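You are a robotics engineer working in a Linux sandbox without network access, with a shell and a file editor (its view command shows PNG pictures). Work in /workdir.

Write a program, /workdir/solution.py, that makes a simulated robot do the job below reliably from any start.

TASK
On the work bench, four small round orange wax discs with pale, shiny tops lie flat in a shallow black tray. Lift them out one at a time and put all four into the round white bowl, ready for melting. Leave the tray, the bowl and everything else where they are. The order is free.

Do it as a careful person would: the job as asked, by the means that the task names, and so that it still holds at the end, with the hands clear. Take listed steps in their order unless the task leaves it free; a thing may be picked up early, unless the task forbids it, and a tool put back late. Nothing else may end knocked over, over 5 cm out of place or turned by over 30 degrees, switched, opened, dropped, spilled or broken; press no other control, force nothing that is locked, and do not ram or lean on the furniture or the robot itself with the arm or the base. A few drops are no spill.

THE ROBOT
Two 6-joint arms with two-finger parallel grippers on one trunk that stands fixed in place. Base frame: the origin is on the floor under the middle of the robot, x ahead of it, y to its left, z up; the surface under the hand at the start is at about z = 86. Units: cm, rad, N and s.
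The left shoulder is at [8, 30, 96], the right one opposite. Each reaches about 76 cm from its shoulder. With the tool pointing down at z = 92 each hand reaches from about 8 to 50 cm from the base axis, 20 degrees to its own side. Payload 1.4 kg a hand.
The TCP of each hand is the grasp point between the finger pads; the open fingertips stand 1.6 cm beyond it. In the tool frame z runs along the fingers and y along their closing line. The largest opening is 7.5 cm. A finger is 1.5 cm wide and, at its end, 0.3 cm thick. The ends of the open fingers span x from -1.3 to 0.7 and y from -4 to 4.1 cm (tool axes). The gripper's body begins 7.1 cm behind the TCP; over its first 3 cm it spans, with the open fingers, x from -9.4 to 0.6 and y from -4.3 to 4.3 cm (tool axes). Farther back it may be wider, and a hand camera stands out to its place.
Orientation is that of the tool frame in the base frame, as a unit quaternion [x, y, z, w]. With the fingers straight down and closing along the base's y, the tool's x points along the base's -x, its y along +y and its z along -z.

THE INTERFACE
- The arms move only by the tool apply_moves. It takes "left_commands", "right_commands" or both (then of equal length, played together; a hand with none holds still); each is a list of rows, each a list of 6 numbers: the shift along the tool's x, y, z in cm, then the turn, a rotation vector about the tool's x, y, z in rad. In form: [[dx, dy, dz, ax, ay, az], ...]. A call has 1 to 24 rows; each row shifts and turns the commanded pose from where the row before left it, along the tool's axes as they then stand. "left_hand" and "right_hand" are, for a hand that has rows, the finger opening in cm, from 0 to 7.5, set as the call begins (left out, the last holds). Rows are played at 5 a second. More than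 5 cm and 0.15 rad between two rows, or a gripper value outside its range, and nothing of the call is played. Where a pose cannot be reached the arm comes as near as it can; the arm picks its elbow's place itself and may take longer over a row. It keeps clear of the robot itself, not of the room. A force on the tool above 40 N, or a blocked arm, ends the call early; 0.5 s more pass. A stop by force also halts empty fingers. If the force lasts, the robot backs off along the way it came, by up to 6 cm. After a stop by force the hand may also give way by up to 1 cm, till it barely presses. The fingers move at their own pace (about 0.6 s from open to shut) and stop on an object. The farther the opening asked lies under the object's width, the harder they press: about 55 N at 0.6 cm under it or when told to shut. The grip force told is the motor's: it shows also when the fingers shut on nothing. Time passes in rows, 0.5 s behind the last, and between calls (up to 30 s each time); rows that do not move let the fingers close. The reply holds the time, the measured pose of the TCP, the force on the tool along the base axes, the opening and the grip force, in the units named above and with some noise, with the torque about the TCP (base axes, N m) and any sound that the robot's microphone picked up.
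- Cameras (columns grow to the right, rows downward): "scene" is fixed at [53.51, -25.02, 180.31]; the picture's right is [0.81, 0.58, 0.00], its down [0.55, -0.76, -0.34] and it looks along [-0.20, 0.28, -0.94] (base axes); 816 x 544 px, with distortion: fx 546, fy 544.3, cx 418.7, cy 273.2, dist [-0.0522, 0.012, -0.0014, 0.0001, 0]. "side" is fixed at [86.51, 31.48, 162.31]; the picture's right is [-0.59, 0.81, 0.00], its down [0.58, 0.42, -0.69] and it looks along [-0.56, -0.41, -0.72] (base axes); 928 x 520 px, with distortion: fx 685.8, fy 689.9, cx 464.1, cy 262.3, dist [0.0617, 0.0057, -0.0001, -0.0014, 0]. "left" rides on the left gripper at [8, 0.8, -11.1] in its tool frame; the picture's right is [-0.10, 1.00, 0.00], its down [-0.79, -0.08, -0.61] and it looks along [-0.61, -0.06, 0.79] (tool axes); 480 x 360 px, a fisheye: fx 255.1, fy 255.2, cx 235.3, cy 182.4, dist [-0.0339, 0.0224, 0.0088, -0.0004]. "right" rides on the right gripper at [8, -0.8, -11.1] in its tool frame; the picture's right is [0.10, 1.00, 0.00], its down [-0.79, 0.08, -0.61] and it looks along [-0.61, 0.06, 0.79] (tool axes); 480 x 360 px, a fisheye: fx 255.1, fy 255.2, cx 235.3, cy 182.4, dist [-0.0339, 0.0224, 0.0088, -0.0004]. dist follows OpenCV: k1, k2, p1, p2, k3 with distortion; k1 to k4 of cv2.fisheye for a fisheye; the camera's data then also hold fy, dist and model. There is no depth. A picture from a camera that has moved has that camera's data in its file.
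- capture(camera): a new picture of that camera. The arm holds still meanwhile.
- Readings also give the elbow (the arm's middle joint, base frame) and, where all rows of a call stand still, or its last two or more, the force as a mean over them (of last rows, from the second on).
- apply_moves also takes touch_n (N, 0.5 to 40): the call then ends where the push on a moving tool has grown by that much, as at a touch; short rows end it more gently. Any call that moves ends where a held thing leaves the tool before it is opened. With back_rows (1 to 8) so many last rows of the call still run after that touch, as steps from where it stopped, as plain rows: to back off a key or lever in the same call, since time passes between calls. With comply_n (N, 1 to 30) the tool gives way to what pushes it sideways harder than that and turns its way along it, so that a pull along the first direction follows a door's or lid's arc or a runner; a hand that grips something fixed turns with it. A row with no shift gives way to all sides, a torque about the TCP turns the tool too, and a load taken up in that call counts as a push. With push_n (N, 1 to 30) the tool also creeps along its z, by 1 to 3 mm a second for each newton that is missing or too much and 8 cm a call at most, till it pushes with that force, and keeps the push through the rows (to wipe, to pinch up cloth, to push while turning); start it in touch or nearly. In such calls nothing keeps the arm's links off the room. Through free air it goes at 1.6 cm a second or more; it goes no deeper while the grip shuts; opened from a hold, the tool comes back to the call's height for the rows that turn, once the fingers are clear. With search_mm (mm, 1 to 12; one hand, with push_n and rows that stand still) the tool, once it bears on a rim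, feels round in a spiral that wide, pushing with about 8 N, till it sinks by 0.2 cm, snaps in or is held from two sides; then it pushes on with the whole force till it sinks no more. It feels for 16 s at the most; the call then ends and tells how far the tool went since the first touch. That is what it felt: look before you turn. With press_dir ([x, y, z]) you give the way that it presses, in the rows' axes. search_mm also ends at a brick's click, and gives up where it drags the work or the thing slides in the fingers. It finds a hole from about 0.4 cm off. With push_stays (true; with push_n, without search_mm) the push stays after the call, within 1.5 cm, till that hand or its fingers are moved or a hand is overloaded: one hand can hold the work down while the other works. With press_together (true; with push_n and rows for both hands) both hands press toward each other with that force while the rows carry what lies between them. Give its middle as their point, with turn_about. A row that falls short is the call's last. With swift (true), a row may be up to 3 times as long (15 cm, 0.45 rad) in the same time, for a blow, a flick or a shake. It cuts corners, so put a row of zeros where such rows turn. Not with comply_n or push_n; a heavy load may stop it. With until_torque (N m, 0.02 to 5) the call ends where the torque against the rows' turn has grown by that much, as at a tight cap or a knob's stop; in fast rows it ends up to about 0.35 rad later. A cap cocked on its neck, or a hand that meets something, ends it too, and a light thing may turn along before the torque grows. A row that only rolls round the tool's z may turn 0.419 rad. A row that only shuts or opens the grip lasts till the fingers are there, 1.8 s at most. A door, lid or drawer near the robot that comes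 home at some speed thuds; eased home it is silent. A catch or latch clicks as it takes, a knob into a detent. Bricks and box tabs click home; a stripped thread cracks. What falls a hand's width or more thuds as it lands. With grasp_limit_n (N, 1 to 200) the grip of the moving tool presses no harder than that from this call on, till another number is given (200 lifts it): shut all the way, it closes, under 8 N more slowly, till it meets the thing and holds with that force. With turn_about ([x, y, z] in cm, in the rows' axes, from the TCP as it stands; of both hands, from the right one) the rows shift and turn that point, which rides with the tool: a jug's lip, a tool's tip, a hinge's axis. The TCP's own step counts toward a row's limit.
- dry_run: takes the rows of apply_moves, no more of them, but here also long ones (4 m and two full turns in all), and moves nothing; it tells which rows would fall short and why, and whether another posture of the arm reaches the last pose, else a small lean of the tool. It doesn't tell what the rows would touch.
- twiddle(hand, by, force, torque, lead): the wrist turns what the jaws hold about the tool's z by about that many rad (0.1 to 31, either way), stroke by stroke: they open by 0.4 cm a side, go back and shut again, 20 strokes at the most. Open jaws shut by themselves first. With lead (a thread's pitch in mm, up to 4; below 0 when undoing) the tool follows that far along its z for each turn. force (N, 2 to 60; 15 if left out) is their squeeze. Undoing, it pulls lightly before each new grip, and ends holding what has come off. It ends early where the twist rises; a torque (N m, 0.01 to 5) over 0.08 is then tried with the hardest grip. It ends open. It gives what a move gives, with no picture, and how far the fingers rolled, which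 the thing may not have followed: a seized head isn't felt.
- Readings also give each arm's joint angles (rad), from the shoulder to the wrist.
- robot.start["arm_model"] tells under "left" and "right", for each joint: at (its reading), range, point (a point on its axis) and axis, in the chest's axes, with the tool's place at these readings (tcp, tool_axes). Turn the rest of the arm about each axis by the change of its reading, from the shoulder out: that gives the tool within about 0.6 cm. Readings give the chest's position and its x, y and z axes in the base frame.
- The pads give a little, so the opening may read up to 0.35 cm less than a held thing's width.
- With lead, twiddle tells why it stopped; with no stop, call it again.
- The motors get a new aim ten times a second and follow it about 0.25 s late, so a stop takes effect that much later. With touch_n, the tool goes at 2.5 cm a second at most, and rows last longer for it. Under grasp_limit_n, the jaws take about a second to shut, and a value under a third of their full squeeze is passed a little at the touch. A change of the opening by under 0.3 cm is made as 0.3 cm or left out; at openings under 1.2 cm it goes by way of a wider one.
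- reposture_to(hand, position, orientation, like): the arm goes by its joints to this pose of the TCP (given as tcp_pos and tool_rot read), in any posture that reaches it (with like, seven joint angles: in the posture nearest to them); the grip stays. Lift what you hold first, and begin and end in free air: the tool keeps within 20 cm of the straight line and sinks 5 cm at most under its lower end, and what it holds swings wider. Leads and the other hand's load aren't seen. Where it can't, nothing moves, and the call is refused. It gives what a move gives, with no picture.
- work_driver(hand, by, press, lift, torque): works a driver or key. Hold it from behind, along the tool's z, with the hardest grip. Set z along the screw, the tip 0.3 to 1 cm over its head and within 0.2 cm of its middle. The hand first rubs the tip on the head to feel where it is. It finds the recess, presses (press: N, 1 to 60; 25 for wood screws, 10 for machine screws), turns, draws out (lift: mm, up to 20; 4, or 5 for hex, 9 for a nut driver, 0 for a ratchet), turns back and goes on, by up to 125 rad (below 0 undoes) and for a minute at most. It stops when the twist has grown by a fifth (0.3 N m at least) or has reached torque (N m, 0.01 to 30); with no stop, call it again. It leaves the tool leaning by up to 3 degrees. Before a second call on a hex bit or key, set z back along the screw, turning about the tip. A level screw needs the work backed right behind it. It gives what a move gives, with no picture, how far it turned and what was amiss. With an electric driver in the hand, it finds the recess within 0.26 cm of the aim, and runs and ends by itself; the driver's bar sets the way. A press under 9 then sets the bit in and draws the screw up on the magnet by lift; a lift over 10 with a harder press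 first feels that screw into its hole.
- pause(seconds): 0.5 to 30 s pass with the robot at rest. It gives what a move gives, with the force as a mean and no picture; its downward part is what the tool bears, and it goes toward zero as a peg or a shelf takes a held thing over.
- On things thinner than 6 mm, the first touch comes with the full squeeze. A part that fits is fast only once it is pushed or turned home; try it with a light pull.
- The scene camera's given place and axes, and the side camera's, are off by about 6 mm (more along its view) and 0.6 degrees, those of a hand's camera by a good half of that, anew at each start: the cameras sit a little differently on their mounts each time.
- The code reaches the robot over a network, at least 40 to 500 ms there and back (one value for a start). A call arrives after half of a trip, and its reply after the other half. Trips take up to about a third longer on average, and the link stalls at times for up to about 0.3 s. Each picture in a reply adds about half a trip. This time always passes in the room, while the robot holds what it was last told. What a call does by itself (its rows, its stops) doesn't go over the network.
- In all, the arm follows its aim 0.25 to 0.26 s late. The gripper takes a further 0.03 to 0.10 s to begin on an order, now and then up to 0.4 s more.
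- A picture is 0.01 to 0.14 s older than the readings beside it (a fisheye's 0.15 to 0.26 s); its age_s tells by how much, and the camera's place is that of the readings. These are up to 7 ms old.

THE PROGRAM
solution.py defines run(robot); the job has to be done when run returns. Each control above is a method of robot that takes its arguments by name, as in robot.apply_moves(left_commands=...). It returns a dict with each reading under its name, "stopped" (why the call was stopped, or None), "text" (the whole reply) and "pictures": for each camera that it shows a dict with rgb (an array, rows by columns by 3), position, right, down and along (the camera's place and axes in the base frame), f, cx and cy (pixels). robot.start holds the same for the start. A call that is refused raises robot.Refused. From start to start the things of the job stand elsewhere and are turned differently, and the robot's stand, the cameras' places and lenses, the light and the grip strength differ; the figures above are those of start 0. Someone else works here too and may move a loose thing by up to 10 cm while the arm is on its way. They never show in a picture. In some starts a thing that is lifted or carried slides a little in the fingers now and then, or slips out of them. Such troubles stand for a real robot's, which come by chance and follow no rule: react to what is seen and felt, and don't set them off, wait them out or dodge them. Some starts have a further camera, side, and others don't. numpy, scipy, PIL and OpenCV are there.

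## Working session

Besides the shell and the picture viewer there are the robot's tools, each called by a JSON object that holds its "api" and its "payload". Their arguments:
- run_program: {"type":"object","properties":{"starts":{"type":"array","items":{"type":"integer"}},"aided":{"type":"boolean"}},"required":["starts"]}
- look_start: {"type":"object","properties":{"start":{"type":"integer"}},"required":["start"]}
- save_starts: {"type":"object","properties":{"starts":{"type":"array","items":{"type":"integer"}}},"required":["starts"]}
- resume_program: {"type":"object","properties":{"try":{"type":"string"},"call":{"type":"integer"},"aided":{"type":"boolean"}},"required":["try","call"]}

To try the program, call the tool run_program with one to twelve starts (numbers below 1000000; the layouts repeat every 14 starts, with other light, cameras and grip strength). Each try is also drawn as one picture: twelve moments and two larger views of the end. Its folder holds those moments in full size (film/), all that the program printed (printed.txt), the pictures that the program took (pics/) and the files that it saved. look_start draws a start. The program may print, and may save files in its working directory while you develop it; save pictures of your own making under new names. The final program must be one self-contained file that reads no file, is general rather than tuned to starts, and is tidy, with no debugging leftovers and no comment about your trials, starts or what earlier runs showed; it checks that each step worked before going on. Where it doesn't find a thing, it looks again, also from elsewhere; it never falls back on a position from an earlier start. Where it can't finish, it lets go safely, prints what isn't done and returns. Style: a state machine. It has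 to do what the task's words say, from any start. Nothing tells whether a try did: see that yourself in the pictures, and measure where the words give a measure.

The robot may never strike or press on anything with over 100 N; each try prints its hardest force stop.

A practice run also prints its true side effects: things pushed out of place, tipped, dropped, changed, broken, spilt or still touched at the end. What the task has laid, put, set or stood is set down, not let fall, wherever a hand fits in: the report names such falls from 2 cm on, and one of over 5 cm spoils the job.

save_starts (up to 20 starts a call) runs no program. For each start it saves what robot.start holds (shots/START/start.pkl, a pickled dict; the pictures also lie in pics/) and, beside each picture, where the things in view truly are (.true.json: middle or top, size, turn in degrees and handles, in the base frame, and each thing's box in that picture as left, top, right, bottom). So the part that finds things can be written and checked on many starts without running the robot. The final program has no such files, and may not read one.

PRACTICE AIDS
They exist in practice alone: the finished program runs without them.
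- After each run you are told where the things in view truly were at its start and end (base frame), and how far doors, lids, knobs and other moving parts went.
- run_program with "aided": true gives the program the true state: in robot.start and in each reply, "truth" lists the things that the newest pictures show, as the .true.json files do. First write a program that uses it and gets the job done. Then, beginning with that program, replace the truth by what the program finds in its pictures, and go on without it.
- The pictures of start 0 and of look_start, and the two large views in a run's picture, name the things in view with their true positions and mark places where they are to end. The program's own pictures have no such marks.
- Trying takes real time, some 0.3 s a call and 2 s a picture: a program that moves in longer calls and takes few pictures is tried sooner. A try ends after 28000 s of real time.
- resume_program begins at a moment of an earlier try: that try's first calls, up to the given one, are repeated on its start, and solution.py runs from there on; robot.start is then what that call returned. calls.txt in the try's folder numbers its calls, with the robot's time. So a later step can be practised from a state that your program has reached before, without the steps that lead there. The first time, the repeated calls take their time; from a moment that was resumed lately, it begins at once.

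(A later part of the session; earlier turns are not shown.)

View /workdir/runs/021_start40/film.png

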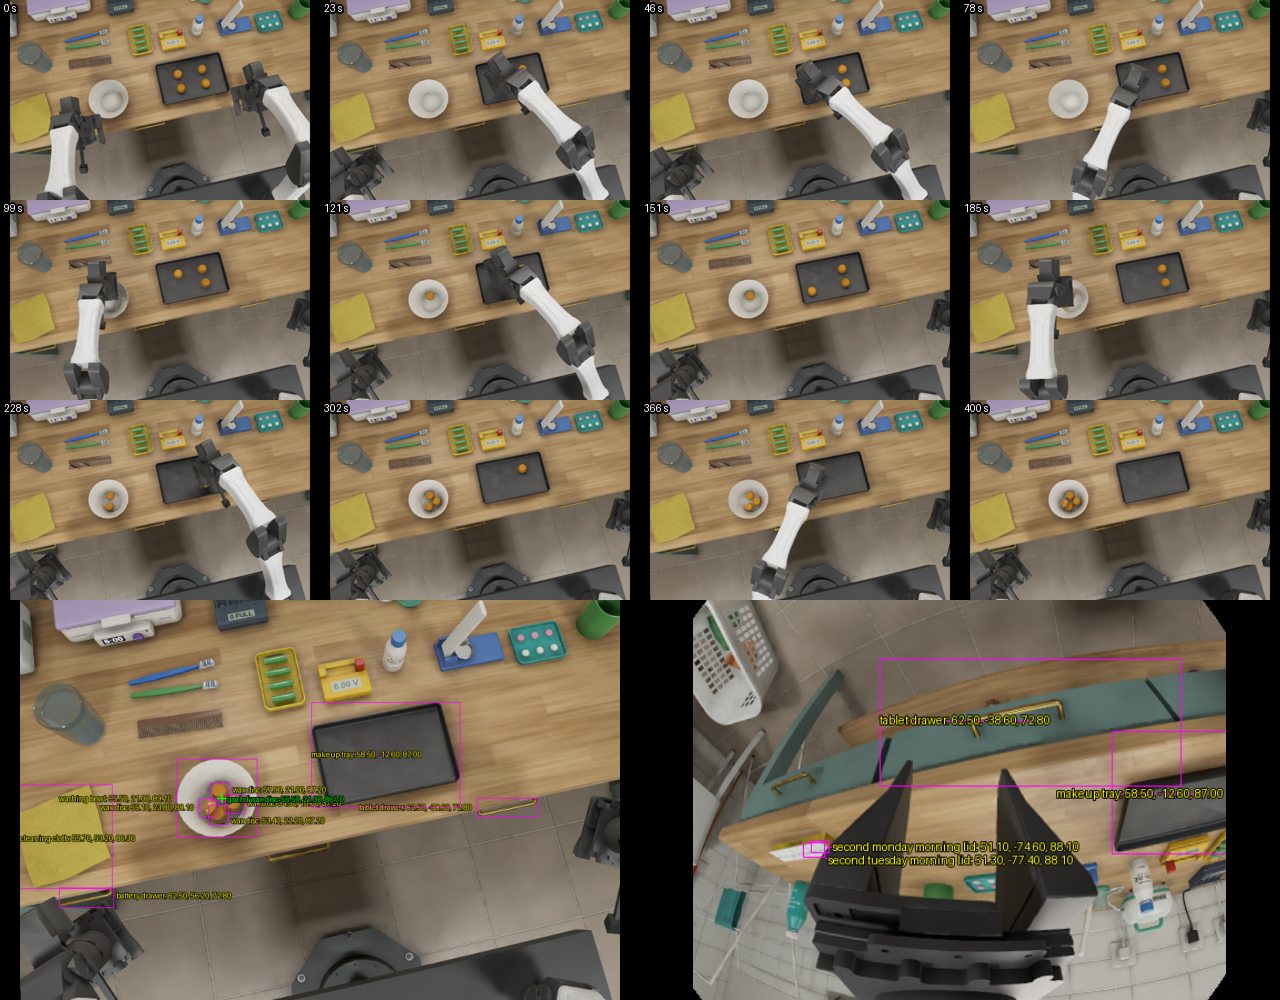

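{"api": "run_program", "payload": {"starts": [41,42,43,44,45,46,47,48,49,50,51,52], "aided": true}}

```text
start 41: the program ran to its end; ended at 211 s after 131 calls; force stops 0; side effects: none; picture: runs/022_start41/film.png
truly, at the start (base frame, cm): wax disc middle [41.0, -12.0, 87.2], turned 90.0 degrees; washing bowl middle [45.5, 21.3, 89.1], turned -82.0 degrees; wax disc middle [41.0, -2.0, 87.2], turned 90.0 degrees; wax disc middle [47.0, -12.0, 87.2], turned 90.0 degrees; wax disc middle [47.0, -2.0, 87.2], turned 90.0 degrees; tablet drawer middle [52.5, -38.6, 72.8], slid to 0.0 (shut 0.0, open 33.0); makeup tray middle [44.0, -7.0, 87.0], turned 90.0 degrees; pill crusher middle [67.0, -35.5, 88.1], turned 0.0 degrees; cleaning cloth middle [45.7, 53.2, 86.3], its own corners [[55.0, 46.6, 86.3], [52.2, 62.1, 86.3], [36.7, 59.6, 86.3], [39.5, 44.1, 86.4]], 100% lying open; pill crusher lever middle [67.0, -31.7, 95.6], turned to -75.0 degrees (shut -75.0, open 0.0); comb middle [60.0, 32.0, 86.2], turned -94.0 degrees; tablet middle [64.2, -47.3, 86.7], turned -90.0 degrees; saline bottle middle [68.0, -19.0, 91.4], turned -90.0 degrees; saline bottle cap middle [68.0, -19.0, 96.3], turned -90.0 degrees; tablet middle [64.2, -50.5, 86.7], turned -90.0 degrees; tablet middle [67.8, -47.3, 86.7], turned -90.0 degrees
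truly, at the end (base frame, cm): wax disc middle [45.9, 23.9, 87.5], turned 134.0 degrees; washing bowl middle [45.5, 21.3, 89.1], turned -82.0 degrees; wax disc middle [47.8, 20.8, 87.2], turned 120.0 degrees; wax disc middle [46.0, 18.7, 88.0], turned 127.0 degrees; wax disc middle [43.1, 21.8, 87.2], turned 114.0 degrees; cleaning cloth middle [45.7, 53.2, 86.3], its own corners [[55.0, 46.6, 86.3], [52.2, 62.1, 86.3], [36.7, 59.6, 86.3], [39.5, 44.1, 86.4]], 100% lying open; comb middle [60.0, 32.0, 86.2], turned -94.0 degrees; tablet drawer middle [52.5, -38.6, 72.8], slid to 0.0 (shut 0.0, open 33.0); water jug middle [63.0, 51.0, 92.3], turned 90.0 degrees; tablet middle [64.2, -47.3, 86.7], turned -90.0 degrees; tablet middle [64.2, -50.5, 86.7], turned -90.0 degrees; folded glasses middle [50.0, 71.0, 88.1], turned -100.0 degrees; pill crusher lever middle [67.0, -31.7, 95.6], turned to -75.0 degrees (shut -75.0, open 0.0); makeup tray middle [44.5, -6.6, 87.0], turned 89.0 degrees; battery drawer middle [52.5, 56.2, 72.8], slid to 0.0 (shut 0.0, open 33.0); second monday morning lid middle [41.1, -74.6, 88.1], turned to -0.0 degrees (shut 0.0, open 115.0)
truly, parts that move: tablet drawer slides from 0 (shut) to 330 (open) mm: 0 at the start, 0 to 0 on the way, 0 at the end; pill crusher lever turns from -75 (shut) to 0 (open) degrees: -75 at the start, -75 to -75 on the way, -75 at the end; battery drawer slides from 0 (shut) to 330 (open) mm: 0 at the start, 0 to 0 on the way, 0 at the end; second monday morning lid turns from 0 (shut) to 115 (open) degrees: -0 at the start, -0 to -0 on the way, -0 at the end; battery tester slider slides from 0 (shut) to 14 (open) mm: -0 at the start, -0 to -0 on the way, -0 at the end; dental drawer slides from 0 (shut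) to 330 (open) mm: 0 at the start, 0 to 0 on the way, 0 at the end
Done: all discs are in the bowl.
attempts 5

start 42: the program ran to its end; ended at 402 s after 226 calls; force stops 0; side effects: none; picture: runs/022_start42/film.png
truly, at the start (base frame, cm): wax disc middle [50.0, -22.2, 87.2], turned 90.0 degrees; washing bowl middle [47.1, 11.2, 89.1], turned -47.0 degrees; wax disc middle [50.0, -12.2, 87.2], turned 90.0 degrees; wax disc middle [56.0, -22.2, 87.2], turned 90.0 degrees; wax disc middle [56.0, -12.2, 87.2], turned 90.0 degrees; makeup tray middle [53.0, -17.2, 87.0], turned 90.0 degrees; cleaning cloth middle [50.7, 48.2, 86.3], its own corners [[60.0, 41.6, 86.3], [57.2, 57.1, 86.3], [41.7, 54.6, 86.3], [44.5, 39.1, 86.4]], 100% lying open; tablet drawer middle [57.5, -43.6, 72.8], slid to 0.0 (shut 0.0, open 33.0); comb middle [69.0, 21.8, 86.2], turned -94.0 degrees; battery drawer middle [57.5, 51.2, 72.8], slid to 0.0 (shut 0.0, open 33.0); pill crusher lever middle [72.0, -36.7, 95.6], turned to -75.0 degrees (shut -75.0, open 0.0); pill crusher middle [72.0, -40.5, 88.1], turned 0.0 degrees; saline bottle middle [73.0, -24.0, 91.4], turned -90.0 degrees; water jug middle [72.0, 40.8, 92.3], turned 90.0 degrees; saline bottle cap middle [73.0, -24.0, 96.3], turned -90.0 degrees; battery tester middle [71.0, -13.2, 87.5], turned -90.0 degrees
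truly, at the end (base frame, cm): wax disc middle [47.9, 13.7, 87.2], turned 134.0 degrees; washing bowl middle [47.1, 11.2, 89.1], turned -47.0 degrees; wax disc middle [49.0, 10.1, 87.2], turned 111.0 degrees; wax disc middle [45.5, 9.5, 88.1], turned 122.0 degrees; wax disc middle [44.6, 11.8, 87.2], turned 113.0 degrees; cleaning cloth middle [50.7, 48.2, 86.3], its own corners [[60.0, 41.6, 86.3], [57.2, 57.1, 86.3], [41.7, 54.6, 86.3], [44.5, 39.1, 86.4]], 100% lying open; makeup tray middle [54.0, -17.4, 87.0], turned 88.0 degrees; folded glasses middle [55.0, 66.0, 88.1], turned -100.0 degrees; tablet drawer middle [57.5, -43.6, 72.8], slid to 0.0 (shut 0.0, open 33.0); battery drawer middle [57.5, 51.2, 72.8], slid to 0.0 (shut 0.0, open 33.0); pill crusher lever middle [72.0, -36.7, 95.6], turned to -75.0 degrees (shut -75.0, open 0.0); water jug middle [72.0, 40.8, 92.3], turned 90.0 degrees; tablet middle [69.2, -52.3, 86.7], turned -90.0 degrees; pill crusher middle [72.0, -40.5, 88.1], turned 0.0 degrees; second monday morning lid middle [46.1, -79.6, 88.1], turned to -0.0 degrees (shut 0.0, open 115.0); comb middle [69.0, 21.8, 86.2], turned -94.0 degrees
truly, parts that move: tablet drawer slides from 0 (shut) to 330 (open) mm: 0 at the start, 0 to 0 on the way, 0 at the end; battery drawer slides from 0 (shut) to 330 (open) mm: 0 at the start, 0 to 0 on the way, 0 at the end; pill crusher lever turns from -75 (shut) to 0 (open) degrees: -75 at the start, -75 to -75 on the way, -75 at the end; battery tester slider slides from 0 (shut) to 14 (open) mm: -0 at the start, -0 to -0 on the way, -0 at the end; dental drawer slides from 0 (shut) to 330 (open) mm: 0 at the start, 0 to 0 on the way, 0 at the end; second monday morning lid turns from 0 (shut) to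 115 (open) degrees: -0 at the start, -0 to -0 on the way, -0 at the end
Setback in relay: stopped in row 5 (right hand): the held thing left the tool; the commanded pose is now the measured one
Setback in approach: the disc is not where it was
Done: all discs are in the bowl.
attempts 10

start 43: the program ran to its end; ended at 348 s after 209 calls; force stops 0; side effects: none; picture: runs/022_start43/film.png
truly, at the start (base frame, cm): wax disc middle [50.0, -19.6, 87.2], turned 90.0 degrees; washing bowl middle [46.6, 15.7, 89.1], turned -121.0 degrees; wax disc middle [50.0, -9.6, 87.2], turned 90.0 degrees; wax disc middle [56.0, -19.6, 87.2], turned 90.0 degrees; wax disc middle [56.0, -9.6, 87.2], turned 90.0 degrees; makeup tray middle [53.0, -14.6, 87.0], turned 90.0 degrees; tablet drawer middle [57.5, -38.6, 72.8], slid to 0.0 (shut 0.0, open 33.0); cleaning cloth middle [50.7, 53.2, 86.3], its own corners [[60.0, 46.6, 86.3], [57.2, 62.1, 86.3], [41.7, 59.6, 86.3], [44.5, 44.1, 86.4]], 100% lying open; comb middle [69.0, 24.4, 86.2], turned -94.0 degrees; dental drawer middle [57.5, 8.5, 72.8], slid to 0.0 (shut 0.0, open 33.0); pill crusher middle [72.0, -35.5, 88.1], turned 0.0 degrees; pill crusher lever middle [72.0, -31.7, 95.6], turned to -75.0 degrees (shut -75.0, open 0.0); tablet middle [69.2, -47.3, 86.7], turned -90.0 degrees; water jug middle [72.0, 43.4, 92.3], turned 90.0 degrees; saline bottle middle [73.0, -19.0, 91.4], turned -90.0 degrees; battery drawer middle [57.5, 56.2, 72.8], slid to 0.0 (shut 0.0, open 33.0)
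truly, at the end (base frame, cm): wax disc middle [45.5, 13.5, 87.2], turned 128.0 degrees; washing bowl middle [46.6, 15.7, 89.1], turned -121.0 degrees; wax disc middle [49.0, 15.0, 87.2], turned 117.0 degrees; wax disc middle [45.2, 13.9, 88.8], turned 126.0 degrees; wax disc middle [44.6, 17.2, 87.2], turned 125.0 degrees; cleaning cloth middle [50.7, 53.2, 86.3], its own corners [[60.0, 46.6, 86.3], [57.2, 62.1, 86.3], [41.7, 59.6, 86.3], [44.5, 44.1, 86.4]], 100% lying open; makeup tray middle [53.3, -15.0, 87.0], turned 90.0 degrees; tablet drawer middle [57.5, -38.6, 72.8], slid to 0.0 (shut 0.0, open 33.0); second monday morning lid middle [46.1, -74.6, 88.1], turned to -0.0 degrees (shut 0.0, open 115.0); folded glasses middle [55.0, 71.0, 88.1], turned -100.0 degrees; tablet middle [69.2, -47.3, 86.7], turned -90.0 degrees; second tuesday morning lid middle [46.3, -77.4, 88.1], turned to -0.0 degrees (shut 0.0, open 115.0); tablet middle [69.2, -50.5, 86.7], turned -90.0 degrees; water jug middle [72.0, 43.4, 92.3], turned 90.0 degrees; pill crusher lever middle [72.0, -31.7, 95.6], turned to -75.0 degrees (shut -75.0, open 0.0); tablet middle [69.2, -53.7, 86.7], turned -90.0 degrees
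truly, parts that move: tablet drawer slides from 0 (shut) to 330 (open) mm: 0 at the start, 0 to 0 on the way, 0 at the end; dental drawer slides from 0 (shut) to 330 (open) mm: 0 at the start, 0 to 0 on the way, 0 at the end; pill crusher lever turns from -75 (shut) to 0 (open) degrees: -75 at the start, -75 to -75 on the way, -75 at the end; battery drawer slides from 0 (shut) to 330 (open) mm: 0 at the start, 0 to 0 on the way, 0 at the end; battery tester slider slides from 0 (shut) to 14 (open) mm: -0 at the start, -0 to -0 on the way, -0 at the end; second monday morning lid turns from 0 (shut) to 115 (open) degrees: -0 at the start, -0 to -0 on the way, -0 at the end; second tuesday morning lid turns from 0 (shut) to 115 (open) degrees: -0 at the start, -0 to -0 on the way, -0 at the end
Done: all discs are in the bowl.
attempts 8

start 44: the program ran to its end; ended at 362 s after 211 calls; force stops 0; side effects: none; picture: runs/022_start44/film.png
truly, at the start (base frame, cm): wax disc middle [55.0, -22.7, 87.2], turned 90.0 degrees; washing bowl middle [52.5, 18.8, 89.1], turned -169.0 degrees; wax disc middle [55.0, -12.7, 87.2], turned 90.0 degrees; wax disc middle [61.0, -22.7, 87.2], turned 90.0 degrees; wax disc middle [61.0, -12.7, 87.2], turned 90.0 degrees; makeup tray middle [58.0, -17.7, 87.0], turned 90.0 degrees; cleaning cloth middle [55.7, 48.2, 86.3], its own corners [[65.0, 41.6, 86.3], [62.2, 57.1, 86.3], [46.7, 54.6, 86.3], [49.5, 39.1, 86.4]], 100% lying open; tablet drawer middle [62.5, -43.6, 72.8], slid to 0.0 (shut 0.0, open 33.0); battery drawer middle [62.5, 51.2, 72.8], slid to 0.0 (shut 0.0, open 33.0); comb middle [74.0, 21.3, 86.2], turned -94.0 degrees; dental drawer middle [62.5, 3.5, 72.8], slid to 0.0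 (shut 0.0, open 33.0); pill crusher lever middle [77.0, -36.7, 95.6], turned to -75.0 degrees (shut -75.0, open 0.0); pill crusher middle [77.0, -40.5, 88.1], turned 0.0 degrees; saline bottle middle [78.0, -24.0, 91.4], turned -90.0 degrees; water jug middle [77.0, 40.3, 92.3], turned 90.0 degrees; saline bottle cap middle [78.0, -24.0, 96.3], turned -90.0 degrees
truly, at the end (base frame, cm): wax disc middle [51.9, 16.4, 87.2], turned 144.0 degrees; washing bowl middle [52.5, 18.8, 89.1], turned -169.0 degrees; wax disc middle [54.8, 18.8, 87.2], turned 125.0 degrees; wax disc middle [52.0, 21.3, 88.0], turned 137.0 degrees; wax disc middle [50.1, 19.7, 87.2], turned 128.0 degrees; cleaning cloth middle [55.7, 48.2, 86.3], its own corners [[65.0, 41.6, 86.3], [62.2, 57.1, 86.3], [46.7, 54.6, 86.3], [49.5, 39.1, 86.4]], 100% lying open; makeup tray middle [58.1, -17.9, 87.0], turned 90.0 degrees; folded glasses middle [60.0, 66.0, 88.1], turned -100.0 degrees; tablet drawer middle [62.5, -43.6, 72.8], slid to 0.0 (shut 0.0, open 33.0); battery drawer middle [62.5, 51.2, 72.8], slid to 0.0 (shut 0.0, open 33.0)
truly, parts that move: tablet drawer slides from 0 (shut) to 330 (open) mm: 0 at the start, 0 to 0 on the way, 0 at the end; battery drawer slides from 0 (shut) to 330 (open) mm: 0 at the start, 0 to 0 on the way, 0 at the end; dental drawer slides from 0 (shut) to 330 (open) mm: 0 at the start, 0 to 0 on the way, 0 at the end; pill crusher lever turns from -75 (shut) to 0 (open) degrees: -75 at the start, -75 to -75 on the way, -75 at the end; battery tester slider slides from 0 (shut) to 14 (open) mm: -0 at the start, -0 to -0 on the way, -0 at the end
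Done: all discs are in the bowl.
attempts 8

start 45: the program ran to its end; ended at 359 s after 188 calls; force stops 0; side effects: none; picture: runs/022_start45/film.png
truly, at the start (base frame, cm): wax disc middle [46.3, -17.0, 87.2], turned 90.0 degrees; washing bowl middle [47.2, 24.0, 89.1], turned -177.0 degrees; wax disc middle [46.3, -7.0, 87.2], turned 90.0 degrees; wax disc middle [52.3, -17.0, 87.2], turned 90.0 degrees; wax disc middle [52.3, -7.0, 87.2], turned 90.0 degrees; makeup tray middle [49.3, -12.0, 87.0], turned 90.0 degrees; cleaning cloth middle [50.7, 48.2, 86.3], its own corners [[60.0, 41.6, 86.3], [57.2, 57.1, 86.3], [41.7, 54.6, 86.3], [44.5, 39.1, 86.4]], 100% lying open; tablet drawer middle [57.5, -43.6, 72.8], slid to 0.0 (shut 0.0, open 33.0); pill crusher lever middle [72.0, -36.7, 95.6], turned to -75.0 degrees (shut -75.0, open 0.0); pill crusher middle [72.0, -40.5, 88.1], turned 0.0 degrees; saline bottle middle [73.0, -24.0, 91.4], turned -90.0 degrees; saline bottle cap middle [73.0, -24.0, 96.3], turned -90.0 degrees; battery tester slider middle [69.0, -11.5, 88.9], slid to -0.0 (shut 0.0, open 1.4); comb middle [65.3, 27.0, 86.2], turned -94.0 degrees; battery tester middle [67.3, -8.0, 87.5], turned -90.0 degrees; tablet middle [69.2, -52.3, 86.7], turned -90.0 degrees
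truly, at the end (base frame, cm): wax disc middle [46.8, 21.6, 87.2], turned 120.0 degrees; washing bowl middle [47.2, 24.0, 89.1], turned -177.0 degrees; wax disc middle [49.7, 24.1, 87.2], turned 127.0 degrees; wax disc middle [46.8, 26.8, 88.0], turned 135.0 degrees; wax disc middle [45.0, 24.9, 87.2], turned 128.0 degrees; cleaning cloth middle [50.7, 48.2, 86.3], its own corners [[60.0, 41.6, 86.3], [57.2, 57.1, 86.3], [41.7, 54.6, 86.3], [44.5, 39.1, 86.4]], 100% lying open; makeup tray middle [49.1, -12.4, 87.0], turned 91.0 degrees; folded glasses middle [55.0, 66.0, 88.1], turned -100.0 degrees; tablet drawer middle [57.5, -43.6, 72.8], slid to 0.0 (shut 0.0, open 33.0); water jug middle [68.3, 46.0, 92.3], turned 90.0 degrees; comb middle [65.3, 27.0, 86.2], turned -94.0 degrees; battery drawer middle [57.5, 51.2, 72.8], slid to 0.0 (shut 0.0, open 33.0); pill crusher lever middle [72.0, -36.7, 95.6], turned to -75.0 degrees (shut -75.0, open 0.0); tablet middle [69.2, -52.3, 86.7], turned -90.0 degrees; pill crusher middle [72.0, -40.5, 88.1], turned 0.0 degrees; tablet middle [69.2, -55.5, 86.7], turned -90.0 degrees
truly, parts that move: tablet drawer slides from 0 (shut) to 330 (open) mm: 0 at the start, 0 to 0 on the way, 0 at the end; pill crusher lever turns from -75 (shut) to 0 (open) degrees: -75 at the start, -75 to -75 on the way, -75 at the end; battery tester slider slides from 0 (shut) to 14 (open) mm: -0 at the start, -0 to -0 on the way, -0 at the end; battery drawer slides from 0 (shut) to 330 (open) mm: 0 at the start, 0 to 0 on the way, 0 at the end; dental drawer slides from 0 (shut) to 330 (open) mm: 0 at the start, 0 to 0 on the way, 0 at the end
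Setback in approach: the disc is not where it was
Done: all discs are in the bowl.
attempts 8

start 46: the program ran to its end; ended at 339 s after 200 calls; force stops 0; side effects: none; picture: runs/022_start46/film.png
truly, at the start (base frame, cm): wax disc middle [46.0, -17.0, 87.2], turned 90.0 degrees; washing bowl middle [49.6, 18.6, 89.1], turned -93.0 degrees; wax disc middle [46.0, -7.0, 87.2], turned 90.0 degrees; wax disc middle [52.0, -17.0, 87.2], turned 90.0 degrees; wax disc middle [52.0, -7.0, 87.2], turned 90.0 degrees; makeup tray middle [49.0, -12.0, 87.0], turned 90.0 degrees; cleaning cloth middle [50.7, 48.2, 86.3], its own corners [[60.0, 41.6, 86.3], [57.2, 57.1, 86.3], [41.7, 54.6, 86.3], [44.5, 39.1, 86.4]], 100% lying open; tablet drawer middle [57.5, -43.6, 72.8], slid to 0.0 (shut 0.0, open 33.0); pill crusher lever middle [72.0, -36.7, 95.6], turned to -75.0 degrees (shut -75.0, open 0.0); pill crusher middle [72.0, -40.5, 88.1], turned 0.0 degrees; saline bottle middle [73.0, -24.0, 91.4], turned -90.0 degrees; comb middle [65.0, 27.0, 86.2], turned -94.0 degrees; battery tester slider middle [68.7, -11.5, 88.9], slid to -0.0 (shut 0.0, open 1.4); saline bottle cap middle [73.0, -24.0, 96.3], turned -90.0 degrees; battery tester middle [67.0, -8.0, 87.5], turned -90.0 degrees; tablet middle [69.2, -52.3, 86.7], turned -90.0 degrees
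truly, at the end (base frame, cm): wax disc middle [49.7, 21.1, 87.2], turned 129.0 degrees; washing bowl middle [49.6, 18.6, 89.1], turned -93.0 degrees; wax disc middle [51.9, 17.8, 87.2], turned 117.0 degrees; wax disc middle [48.4, 16.4, 87.2], turned 117.0 degrees; wax disc middle [46.7, 19.2, 87.2], turned -100.0 degrees; cleaning cloth middle [50.7, 48.2, 86.3], its own corners [[60.0, 41.6, 86.3], [57.2, 57.1, 86.3], [41.7, 54.6, 86.3], [44.5, 39.1, 86.4]], 100% lying open; makeup tray middle [49.5, -12.2, 87.0], turned 89.0 degrees; folded glasses middle [55.0, 66.0, 88.1], turned -100.0 degrees; tablet drawer middle [57.5, -43.6, 72.8], slid to 0.0 (shut 0.0, open 33.0); water jug middle [68.0, 46.0, 92.3], turned 90.0 degrees; comb middle [65.0, 27.0, 86.2], turned -94.0 degrees; pill crusher lever middle [72.0, -36.7, 95.6], turned to -75.0 degrees (shut -75.0, open 0.0); tablet middle [69.2, -52.3, 86.7], turned -90.0 degrees; pill crusher middle [72.0, -40.5, 88.1], turned 0.0 degrees; tablet middle [69.2, -55.5, 86.7], turned -90.0 degrees; second monday morning lid middle [46.1, -79.6, 88.1], turned to -0.0 degrees (shut 0.0, open 115.0)
truly, parts that move: tablet drawer slides from 0 (shut) to 330 (open) mm: 0 at the start, 0 to 0 on the way, 0 at the end; pill crusher lever turns from -75 (shut) to 0 (open) degrees: -75 at the start, -75 to -75 on the way, -75 at the end; battery tester slider slides from 0 (shut) to 14 (open) mm: -0 at the start, -0 to -0 on the way, -0 at the end; battery drawer slides from 0 (shut) to 330 (open) mm: 0 at the start, 0 to 0 on the way, 0 at the end; dental drawer slides from 0 (shut) to 330 (open) mm: 0 at the start, 0 to 0 on the way, 0 at the end; second monday morning lid turns from 0 (shut) to 115 (open) degrees: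 -0 at the start, -0 to -0 on the way, -0 at the end
Setback in carry: stopped in row 14 (left hand): the held thing left the tool; the commanded pose is now the measured one
Done: all discs are in the bowl.
attempts 8

start 47: the program ran to its end; ended at 249 s after 141 calls; force stops 0; side effects: none; picture: runs/022_start47/film.png
truly, at the start (base frame, cm): wax disc middle [45.2, -12.0, 87.2], turned 90.0 degrees; washing bowl middle [50.2, 22.7, 89.1], turned -84.0 degrees; wax disc middle [45.2, -2.0, 87.2], turned 90.0 degrees; wax disc middle [51.2, -12.0, 87.2], turned 90.0 degrees; wax disc middle [51.2, -2.0, 87.2], turned 90.0 degrees; makeup tray middle [48.2, -7.0, 87.0], turned 90.0 degrees; tablet drawer middle [57.5, -38.6, 72.8], slid to 0.0 (shut 0.0, open 33.0); cleaning cloth middle [50.7, 53.2, 86.3], its own corners [[60.0, 46.6, 86.3], [57.2, 62.1, 86.3], [41.7, 59.6, 86.3], [44.5, 44.1, 86.4]], 100% lying open; pill crusher middle [72.0, -35.5, 88.1], turned 0.0 degrees; pill crusher lever middle [72.0, -31.7, 95.6], turned to -75.0 degrees (shut -75.0, open 0.0); comb middle [64.2, 32.0, 86.2], turned -94.0 degrees; tablet middle [69.2, -47.3, 86.7], turned -90.0 degrees; saline bottle middle [73.0, -19.0, 91.4], turned -90.0 degrees; tablet middle [69.2, -50.5, 86.7], turned -90.0 degrees; saline bottle cap middle [73.0, -19.0, 96.3], turned -90.0 degrees; battery tester slider middle [67.9, -6.5, 88.9], slid to -0.0 (shut 0.0, open 1.4)
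truly, at the end (base frame, cm): wax disc middle [49.7, 20.3, 87.2], turned 117.0 degrees; washing bowl middle [50.2, 22.7, 89.1], turned -84.0 degrees; wax disc middle [52.7, 22.9, 87.2], turned 118.0 degrees; wax disc middle [51.1, 25.1, 88.0], turned 139.0 degrees; wax disc middle [47.9, 23.6, 87.2], turned 117.0 degrees; cleaning cloth middle [50.7, 53.2, 86.3], its own corners [[60.0, 46.6, 86.3], [57.2, 62.1, 86.3], [41.7, 59.6, 86.3], [44.5, 44.1, 86.4]], 100% lying open; comb middle [64.2, 32.0, 86.2], turned -94.0 degrees; tablet drawer middle [57.5, -38.6, 72.8], slid to 0.0 (shut 0.0, open 33.0); water jug middle [67.2, 51.0, 92.3], turned 90.0 degrees; second monday morning lid middle [46.1, -74.6, 88.1], turned to -0.0 degrees (shut 0.0, open 115.0); makeup tray middle [48.3, -6.8, 87.0], turned 89.0 degrees; battery drawer middle [57.5, 56.2, 72.8], slid to 0.0 (shut 0.0, open 33.0); tablet middle [69.2, -47.3, 86.7], turned -90.0 degrees; second tuesday morning lid middle [46.3, -77.4, 88.1], turned to -0.0 degrees (shut 0.0, open 115.0); tablet middle [69.2, -50.5, 86.7], turned -90.0 degrees; pill crusher lever middle [72.0, -31.7, 95.6], turned to -75.0 degrees (shut -75.0, open 0.0)
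truly, parts that move: tablet drawer slides from 0 (shut) to 330 (open) mm: 0 at the start, 0 to 0 on the way, 0 at the end; pill crusher lever turns from -75 (shut) to 0 (open) degrees: -75 at the start, -75 to -75 on the way, -75 at the end; battery tester slider slides from 0 (shut) to 14 (open) mm: -0 at the start, -0 to -0 on the way, -0 at the end; battery drawer slides from 0 (shut) to 330 (open) mm: 0 at the start, 0 to 0 on the way, 0 at the end; dental drawer slides from 0 (shut) to 330 (open) mm: 0 at the start, 0 to 0 on the way, 0 at the end; second monday morning lid turns from 0 (shut) to 115 (open) degrees: -0 at the start, -0 to -0 on the way, -0 at the end; second tuesday morning lid turns from 0 (shut) to 115 (open) degrees: -0 at the start, -0 to -0 on the way, -0 at the end
Setback in approach: the disc is not where it was
Done: all discs are in the bowl.
attempts 6

start 48: the program ran to its end; ended at 389 s after 206 calls; force stops 0; side effects: none; picture: runs/022_start48/film.png
truly, at the start (base frame, cm): wax disc middle [50.0, -18.5, 87.2], turned 90.0 degrees; washing bowl middle [51.1, 13.4, 89.1], turned -18.0 degrees; wax disc middle [50.0, -8.5, 87.2], turned 90.0 degrees; wax disc middle [56.0, -18.5, 87.2], turned 90.0 degrees; wax disc middle [56.0, -8.5, 87.2], turned 90.0 degrees; makeup tray middle [53.0, -13.5, 87.0], turned 90.0 degrees; tablet drawer middle [57.5, -38.6, 72.8], slid to 0.0 (shut 0.0, open 33.0); cleaning cloth middle [50.7, 53.2, 86.3], its own corners [[60.0, 46.6, 86.3], [57.2, 62.1, 86.3], [41.7, 59.6, 86.3], [44.5, 44.1, 86.4]], 100% lying open; comb middle [69.0, 25.5, 86.2], turned -94.0 degrees; dental drawer middle [57.5, 8.5, 72.8], slid to 0.0 (shut 0.0, open 33.0); pill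 crusher middle [72.0, -35.5, 88.1], turned 0.0 degrees; pill crusher lever middle [72.0, -31.7, 95.6], turned to -75.0 degrees (shut -75.0, open 0.0); tablet middle [69.2, -47.3, 86.7], turned -90.0 degrees; saline bottle middle [73.0, -19.0, 91.4], turned -90.0 degrees; water jug middle [72.0, 44.5, 92.3], turned 90.0 degrees; battery drawer middle [57.5, 56.2, 72.8], slid to 0.0 (shut 0.0, open 33.0)
truly, at the end (base frame, cm): wax disc middle [49.6, 11.4, 88.0], turned 127.0 degrees; washing bowl middle [51.1, 13.4, 89.1], turned -18.0 degrees; wax disc middle [53.2, 12.7, 87.2], turned 113.0 degrees; wax disc middle [51.0, 16.0, 87.9], turned 132.0 degrees; wax disc middle [48.9, 14.1, 87.2], turned 114.0 degrees; cleaning cloth middle [50.7, 53.2, 86.3], its own corners [[60.0, 46.6, 86.3], [57.2, 62.1, 86.3], [41.7, 59.6, 86.3], [44.5, 44.1, 86.4]], 100% lying open; makeup tray middle [53.5, -13.9, 87.0], turned 89.0 degrees; tablet drawer middle [57.5, -38.6, 72.8], slid to 0.0 (shut 0.0, open 33.0); second monday morning lid middle [46.1, -74.6, 88.1], turned to -0.0 degrees (shut 0.0, open 115.0); tablet middle [69.2, -47.3, 86.7], turned -90.0 degrees; water jug middle [72.0, 44.5, 92.3], turned 90.0 degrees; tablet middle [69.2, -50.5, 86.7], turned -90.0 degrees; second tuesday morning lid middle [46.3, -77.4, 88.1], turned to -0.0 degrees (shut 0.0, open 115.0); pill crusher lever middle [72.0, -31.7, 95.6], turned to -75.0 degrees (shut -75.0, open 0.0); comb middle [69.0, 25.5, 86.2], turned -94.0 degrees; tablet middle [69.2, -53.7, 86.7], turned -90.0 degrees
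truly, parts that move: tablet drawer slides from 0 (shut) to 330 (open) mm: 0 at the start, 0 to 0 on the way, 0 at the end; dental drawer slides from 0 (shut) to 330 (open) mm: 0 at the start, 0 to 0 on the way, 0 at the end; pill crusher lever turns from -75 (shut) to 0 (open) degrees: -75 at the start, -75 to -75 on the way, -75 at the end; battery drawer slides from 0 (shut) to 330 (open) mm: 0 at the start, 0 to 0 on the way, 0 at the end; battery tester slider slides from 0 (shut) to 14 (open) mm: -0 at the start, -0 to -0 on the way, -0 at the end; second monday morning lid turns from 0 (shut) to 115 (open) degrees: -0 at the start, -0 to -0 on the way, -0 at the end; second tuesday morning lid turns from 0 (shut) to 115 (open) degrees: -0 at the start, -0 to -0 on the way, -0 at the end
Done: all discs are in the bowl.
attempts 8

start 49: the program ran to its end; ended at 318 s after 204 calls; force stops 0; side effects: wax disc was let fall 5 cm into its place; picture: runs/022_start49/film.png
truly, at the start (base frame, cm): wax disc middle [50.0, -17.4, 87.2], turned 90.0 degrees; washing bowl middle [48.9, 22.8, 89.1], turned -79.0 degrees; wax disc middle [50.0, -7.4, 87.2], turned 90.0 degrees; wax disc middle [56.0, -17.4, 87.2], turned 90.0 degrees; wax disc middle [56.0, -7.4, 87.2], turned 90.0 degrees; makeup tray middle [53.0, -12.4, 87.0], turned 90.0 degrees; tablet drawer middle [57.5, -38.6, 72.8], slid to 0.0 (shut 0.0, open 33.0); cleaning cloth middle [50.7, 53.2, 86.3], its own corners [[60.0, 46.6, 86.3], [57.2, 62.1, 86.3], [41.7, 59.6, 86.3], [44.5, 44.1, 86.4]], 100% lying open; pill crusher middle [72.0, -35.5, 88.1], turned 0.0 degrees; pill crusher lever middle [72.0, -31.7, 95.6], turned to -75.0 degrees (shut -75.0, open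 0.0); tablet middle [69.2, -47.3, 86.7], turned -90.0 degrees; saline bottle middle [73.0, -19.0, 91.4], turned -90.0 degrees; tablet middle [69.2, -50.5, 86.7], turned -90.0 degrees; saline bottle cap middle [73.0, -19.0, 96.3], turned -90.0 degrees; tablet middle [72.8, -47.3, 86.7], turned -90.0 degrees; tablet dish middle [71.0, -50.5, 86.6], turned -90.0 degrees
truly, at the end (base frame, cm): wax disc middle [53.1, 22.1, 87.2], turned 132.0 degrees; washing bowl middle [54.0, 24.4, 89.1], turned -79.0 degrees; wax disc middle [56.2, 24.3, 87.2], turned 124.0 degrees; wax disc middle [54.4, 27.2, 88.0], turned 144.0 degrees; wax disc middle [52.1, 25.8, 87.2], turned 138.0 degrees; cleaning cloth middle [50.7, 53.2, 86.3], its own corners [[60.0, 46.6, 86.3], [57.2, 62.1, 86.3], [41.7, 59.6, 86.3], [44.5, 44.1, 86.4]], 100% lying open; tablet drawer middle [57.5, -38.6, 72.8], slid to 0.0 (shut 0.0, open 33.0); makeup tray middle [53.5, -12.6, 87.0], turned 89.0 degrees; second monday morning lid middle [46.1, -74.6, 88.1], turned to -0.0 degrees (shut 0.0, open 115.0); folded glasses middle [55.0, 71.0, 88.1], turned -100.0 degrees; battery drawer middle [57.5, 56.2, 72.8], slid to 0.0 (shut 0.0, open 33.0); tablet middle [69.2, -47.3, 86.7], turned -90.0 degrees; second tuesday morning lid middle [46.3, -77.4, 88.1], turned to -0.0 degrees (shut 0.0, open 115.0); tablet middle [69.2, -50.5, 86.7], turned -90.0 degrees; comb middle [69.0, 26.6, 86.2], turned -94.0 degrees; water jug middle [72.0, 45.6, 92.3], turned 90.0 degrees
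truly, parts that move: tablet drawer slides from 0 (shut) to 330 (open) mm: 0 at the start, 0 to 0 on the way, 0 at the end; pill crusher lever turns from -75 (shut) to 0 (open) degrees: -75 at the start, -75 to -75 on the way, -75 at the end; battery tester slider slides from 0 (shut) to 14 (open) mm: -0 at the start, -0 to -0 on the way, -0 at the end; second monday morning lid turns from 0 (shut) to 115 (open) degrees: -0 at the start, -0 to -0 on the way, -0 at the end; battery drawer slides from 0 (shut) to 330 (open) mm: 0 at the start, 0 to 0 on the way, 0 at the end; second tuesday morning lid turns from 0 (shut) to 115 (open) degrees: -0 at the start, -0 to -0 on the way, -0 at the end; dental drawer slides from 0 (shut) to 330 (open) mm: 0 at the start, 0 to 0 on the way, 0 at the end
Setback in lay_in_bowl: stopped in row 9 (left hand): the held thing left the tool; the commanded pose is now the measured one
Done: all discs are in the bowl.
attempts 8

start 50: the program ran to its end; ended at 362 s after 205 calls; force stops 0; side effects: none; picture: runs/022_start50/film.png
truly, at the start (base frame, cm): wax disc middle [50.0, -18.3, 87.2], turned 90.0 degrees; washing bowl middle [53.6, 19.6, 89.1], turned -104.0 degrees; wax disc middle [50.0, -8.3, 87.2], turned 90.0 degrees; wax disc middle [56.0, -18.3, 87.2], turned 90.0 degrees; wax disc middle [56.0, -8.3, 87.2], turned 90.0 degrees; makeup tray middle [53.0, -13.3, 87.0], turned 90.0 degrees; tablet drawer middle [57.5, -38.6, 72.8], slid to 0.0 (shut 0.0, open 33.0); cleaning cloth middle [50.7, 53.2, 86.3], its own corners [[60.0, 46.6, 86.3], [57.2, 62.1, 86.3], [41.7, 59.6, 86.3], [44.5, 44.1, 86.4]], 100% lying open; comb middle [69.0, 25.7, 86.2], turned -94.0 degrees; dental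 drawer middle [57.5, 8.5, 72.8], slid to 0.0 (shut 0.0, open 33.0); pill crusher middle [72.0, -35.5, 88.1], turned 0.0 degrees; pill crusher lever middle [72.0, -31.7, 95.6], turned to -75.0 degrees (shut -75.0, open 0.0); tablet middle [69.2, -47.3, 86.7], turned -90.0 degrees; saline bottle middle [73.0, -19.0, 91.4], turned -90.0 degrees; battery drawer middle [57.5, 56.2, 72.8], slid to 0.0 (shut 0.0, open 33.0); water jug middle [72.0, 44.7, 92.3], turned 90.0 degrees
truly, at the end (base frame, cm): wax disc middle [54.1, 22.1, 87.2], turned 136.0 degrees; washing bowl middle [53.6, 19.6, 89.1], turned -104.0 degrees; wax disc middle [56.0, 18.8, 87.2], turned 119.0 degrees; wax disc middle [53.6, 21.9, 88.8], turned 135.0 degrees; wax disc middle [51.1, 19.8, 87.2], turned 121.0 degrees; cleaning cloth middle [50.7, 53.2, 86.3], its own corners [[60.0, 46.6, 86.3], [57.2, 62.1, 86.3], [41.7, 59.6, 86.3], [44.5, 44.1, 86.4]], 100% lying open; tablet drawer middle [57.5, -38.6, 72.8], slid to 0.0 (shut 0.0, open 33.0); makeup tray middle [53.8, -13.5, 87.0], turned 88.0 degrees; second monday morning lid middle [46.1, -74.6, 88.1], turned to -0.0 degrees (shut 0.0, open 115.0); folded glasses middle [55.0, 71.0, 88.1], turned -100.0 degrees; battery drawer middle [57.5, 56.2, 72.8], slid to 0.0 (shut 0.0, open 33.0); tablet middle [69.2, -47.3, 86.7], turned -90.0 degrees; second tuesday morning lid middle [46.3, -77.4, 88.1], turned to -0.0 degrees (shut 0.0, open 115.0); tablet middle [69.2, -50.5, 86.7], turned -90.0 degrees; water jug middle [72.0, 44.7, 92.3], turned 90.0 degrees; pill crusher lever middle [72.0, -31.7, 95.6], turned to -75.0 degrees (shut -75.0, open 0.0)
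truly, parts that move: tablet drawer slides from 0 (shut) to 330 (open) mm: 0 at the start, 0 to 0 on the way, 0 at the end; dental drawer slides from 0 (shut) to 330 (open) mm: 0 at the start, 0 to 0 on the way, 0 at the end; pill crusher lever turns from -75 (shut) to 0 (open) degrees: -75 at the start, -75 to -75 on the way, -75 at the end; battery drawer slides from 0 (shut) to 330 (open) mm: 0 at the start, 0 to 0 on the way, 0 at the end; battery tester slider slides from 0 (shut) to 14 (open) mm: -0 at the start, -0 to -0 on the way, -0 at the end; second monday morning lid turns from 0 (shut) to 115 (open) degrees: -0 at the start, -0 to -0 on the way, -0 at the end; second tuesday morning lid turns from 0 (shut) to 115 (open) degrees: -0 at the start, -0 to -0 on the way, -0 at the end
Done: all discs are in the bowl.
attempts 8

start 51: the program ran to its end; ended at 335 s after 177 calls; force stops 0; side effects: none; picture: runs/022_start51/film.png
truly, at the start (base frame, cm): wax disc middle [45.0, -17.7, 87.2], turned 90.0 degrees; washing bowl middle [47.5, 17.7, 89.1], turned 148.0 degrees; wax disc middle [45.0, -7.7, 87.2], turned 90.0 degrees; wax disc middle [51.0, -17.7, 87.2], turned 90.0 degrees; wax disc middle [51.0, -7.7, 87.2], turned 90.0 degrees; makeup tray middle [48.0, -12.7, 87.0], turned 90.0 degrees; cleaning cloth middle [45.7, 53.2, 86.3], its own corners [[55.0, 46.6, 86.3], [52.2, 62.1, 86.3], [36.7, 59.6, 86.3], [39.5, 44.1, 86.4]], 100% lying open; tablet drawer middle [52.5, -38.6, 72.8], slid to 0.0 (shut 0.0, open 33.0); comb middle [64.0, 26.3, 86.2], turned -94.0 degrees; dental drawer middle [52.5, 8.5, 72.8], slid to 0.0 (shut 0.0, open 33.0); pill crusher middle [67.0, -35.5, 88.1], turned 0.0 degrees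; pill crusher lever middle [67.0, -31.7, 95.6], turned to -75.0 degrees (shut -75.0, open 0.0); battery drawer middle [52.5, 56.2, 72.8], slid to 0.0 (shut 0.0, open 33.0); tablet middle [64.2, -47.3, 86.7], turned -90.0 degrees; saline bottle middle [68.0, -19.0, 91.4], turned -90.0 degrees; tablet middle [64.2, -50.5, 86.7], turned -90.0 degrees
truly, at the end (base frame, cm): wax disc middle [48.7, 19.9, 87.2], turned 131.0 degrees; washing bowl middle [47.5, 17.7, 89.1], turned 148.0 degrees; wax disc middle [49.5, 16.2, 87.2], turned 120.0 degrees; wax disc middle [46.2, 15.2, 87.8], turned 126.0 degrees; wax disc middle [45.2, 18.6, 87.2], turned 120.0 degrees; cleaning cloth middle [45.7, 53.2, 86.3], its own corners [[55.0, 46.6, 86.3], [52.2, 62.1, 86.3], [36.7, 59.6, 86.3], [39.5, 44.1, 86.4]], 100% lying open; tablet drawer middle [52.5, -38.6, 72.8], slid to 0.0 (shut 0.0, open 33.0); makeup tray middle [48.6, -13.0, 87.0], turned 89.0 degrees; tablet middle [64.2, -47.3, 86.7], turned -90.0 degrees; second monday morning lid middle [41.1, -74.6, 88.1], turned to -0.0 degrees (shut 0.0, open 115.0); tablet middle [64.2, -50.5, 86.7], turned -90.0 degrees; water jug middle [67.0, 45.3, 92.3], turned 90.0 degrees; pill crusher lever middle [67.0, -31.7, 95.6], turned to -75.0 degrees (shut -75.0, open 0.0); battery drawer middle [52.5, 56.2, 72.8], slid to 0.0 (shut 0.0, open 33.0); tablet middle [64.2, -53.7, 86.7], turned -90.0 degrees; comb middle [64.0, 26.3, 86.2], turned -94.0 degrees
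truly, parts that move: tablet drawer slides from 0 (shut) to 330 (open) mm: 0 at the start, 0 to 0 on the way, 0 at the end; dental drawer slides from 0 (shut) to 330 (open) mm: 0 at the start, 0 to 0 on the way, 0 at the end; pill crusher lever turns from -75 (shut) to 0 (open) degrees: -75 at the start, -75 to -75 on the way, -75 at the end; battery drawer slides from 0 (shut) to 330 (open) mm: 0 at the start, 0 to 0 on the way, 0 at the end; second monday morning lid turns from 0 (shut) to 115 (open) degrees: -0 at the start, -0 to -0 on the way, -0 at the end; battery tester slider slides from 0 (shut) to 14 (open) mm: -0 at the start, -0 to -0 on the way, -0 at the end
Done: all discs are in the bowl.
attempts 7

start 52: the program ran to its end; ended at 260 s after 137 calls; force stops 0; side effects: none; picture: runs/022_start52/film.png
truly, at the start (base frame, cm): wax disc middle [40.5, -12.0, 87.2], turned 90.0 degrees; washing bowl middle [44.4, 31.0, 89.1], turned 33.0 degrees; wax disc middle [40.5, -2.0, 87.2], turned 90.0 degrees; wax disc middle [46.5, -12.0, 87.2], turned 90.0 degrees; wax disc middle [46.5, -2.0, 87.2], turned 90.0 degrees; tablet drawer middle [52.5, -38.6, 72.8], slid to 0.0 (shut 0.0, open 33.0); makeup tray middle [43.5, -7.0, 87.0], turned 90.0 degrees; cleaning cloth middle [45.7, 53.2, 86.3], its own corners [[55.0, 46.6, 86.3], [52.2, 62.1, 86.3], [36.7, 59.6, 86.3], [39.5, 44.1, 86.4]], 100% lying open; pill crusher middle [67.0, -35.5, 88.1], turned 0.0 degrees; pill crusher lever middle [67.0, -31.7, 95.6], turned to -75.0 degrees (shut -75.0, open 0.0); comb middle [59.5, 32.0, 86.2], turned -94.0 degrees; tablet middle [64.2, -47.3, 86.7], turned -90.0 degrees; saline bottle middle [68.0, -19.0, 91.4],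 turned -90.0 degrees; saline bottle cap middle [68.0, -19.0, 96.3], turned -90.0 degrees; tablet middle [64.2, -50.5, 86.7], turned -90.0 degrees; tablet dish middle [66.0, -50.5, 86.6], turned -90.0 degrees
truly, at the end (base frame, cm): wax disc middle [44.4, 28.5, 87.2], turned 139.0 degrees; washing bowl middle [44.4, 31.0, 89.1], turned 33.0 degrees; wax disc middle [46.8, 31.4, 87.2], turned 133.0 degrees; wax disc middle [45.0, 33.1, 88.0], turned 153.0 degrees; wax disc middle [42.1, 31.5, 87.2], turned 159.0 degrees; cleaning cloth middle [45.7, 53.2, 86.3], its own corners [[55.0, 46.6, 86.3], [52.2, 62.1, 86.3], [36.7, 59.6, 86.3], [39.5, 44.1, 86.4]], 100% lying open; comb middle [59.5, 32.0, 86.2], turned -94.0 degrees; tablet drawer middle [52.5, -38.6, 72.8], slid to 0.0 (shut 0.0, open 33.0); water jug middle [62.5, 51.0, 92.3], turned 90.0 degrees; tablet middle [64.2, -47.3, 86.7], turned -90.0 degrees; tablet middle [64.2, -50.5, 86.7], turned -90.0 degrees; makeup tray middle [44.2, -6.8, 87.0], turned 89.0 degrees; pill crusher lever middle [67.0, -31.7, 95.6], turned to -75.0 degrees (shut -75.0, open 0.0); battery drawer middle [52.5, 56.2, 72.8], slid to 0.0 (shut 0.0, open 33.0); second monday morning lid middle [41.1, -74.6, 88.1], turned to -0.0 degrees (shut 0.0, open 115.0); folded glasses middle [50.0, 71.0, 88.1], turned -100.0 degrees
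truly, parts that move: tablet drawer slides from 0 (shut) to 330 (open) mm: 0 at the start, 0 to 0 on the way, 0 at the end; pill crusher lever turns from -75 (shut) to 0 (open) degrees: -75 at the start, -75 to -75 on the way, -75 at the end; battery tester slider slides from 0 (shut) to 14 (open) mm: -0 at the start, -0 to -0 on the way, -0 at the end; second monday morning lid turns from 0 (shut) to 115 (open) degrees: -0 at the start, -0 to -0 on the way, -0 at the end; battery drawer slides from 0 (shut) to 330 (open) mm: 0 at the start, 0 to 0 on the way, 0 at the end; dental drawer slides from 0 (shut) to 330 (open) mm: 0 at the start, 0 to 0 on the way, 0 at the end
Setback in approach: the disc is not where it was
Done: all discs are in the bowl.
attempts 6
```

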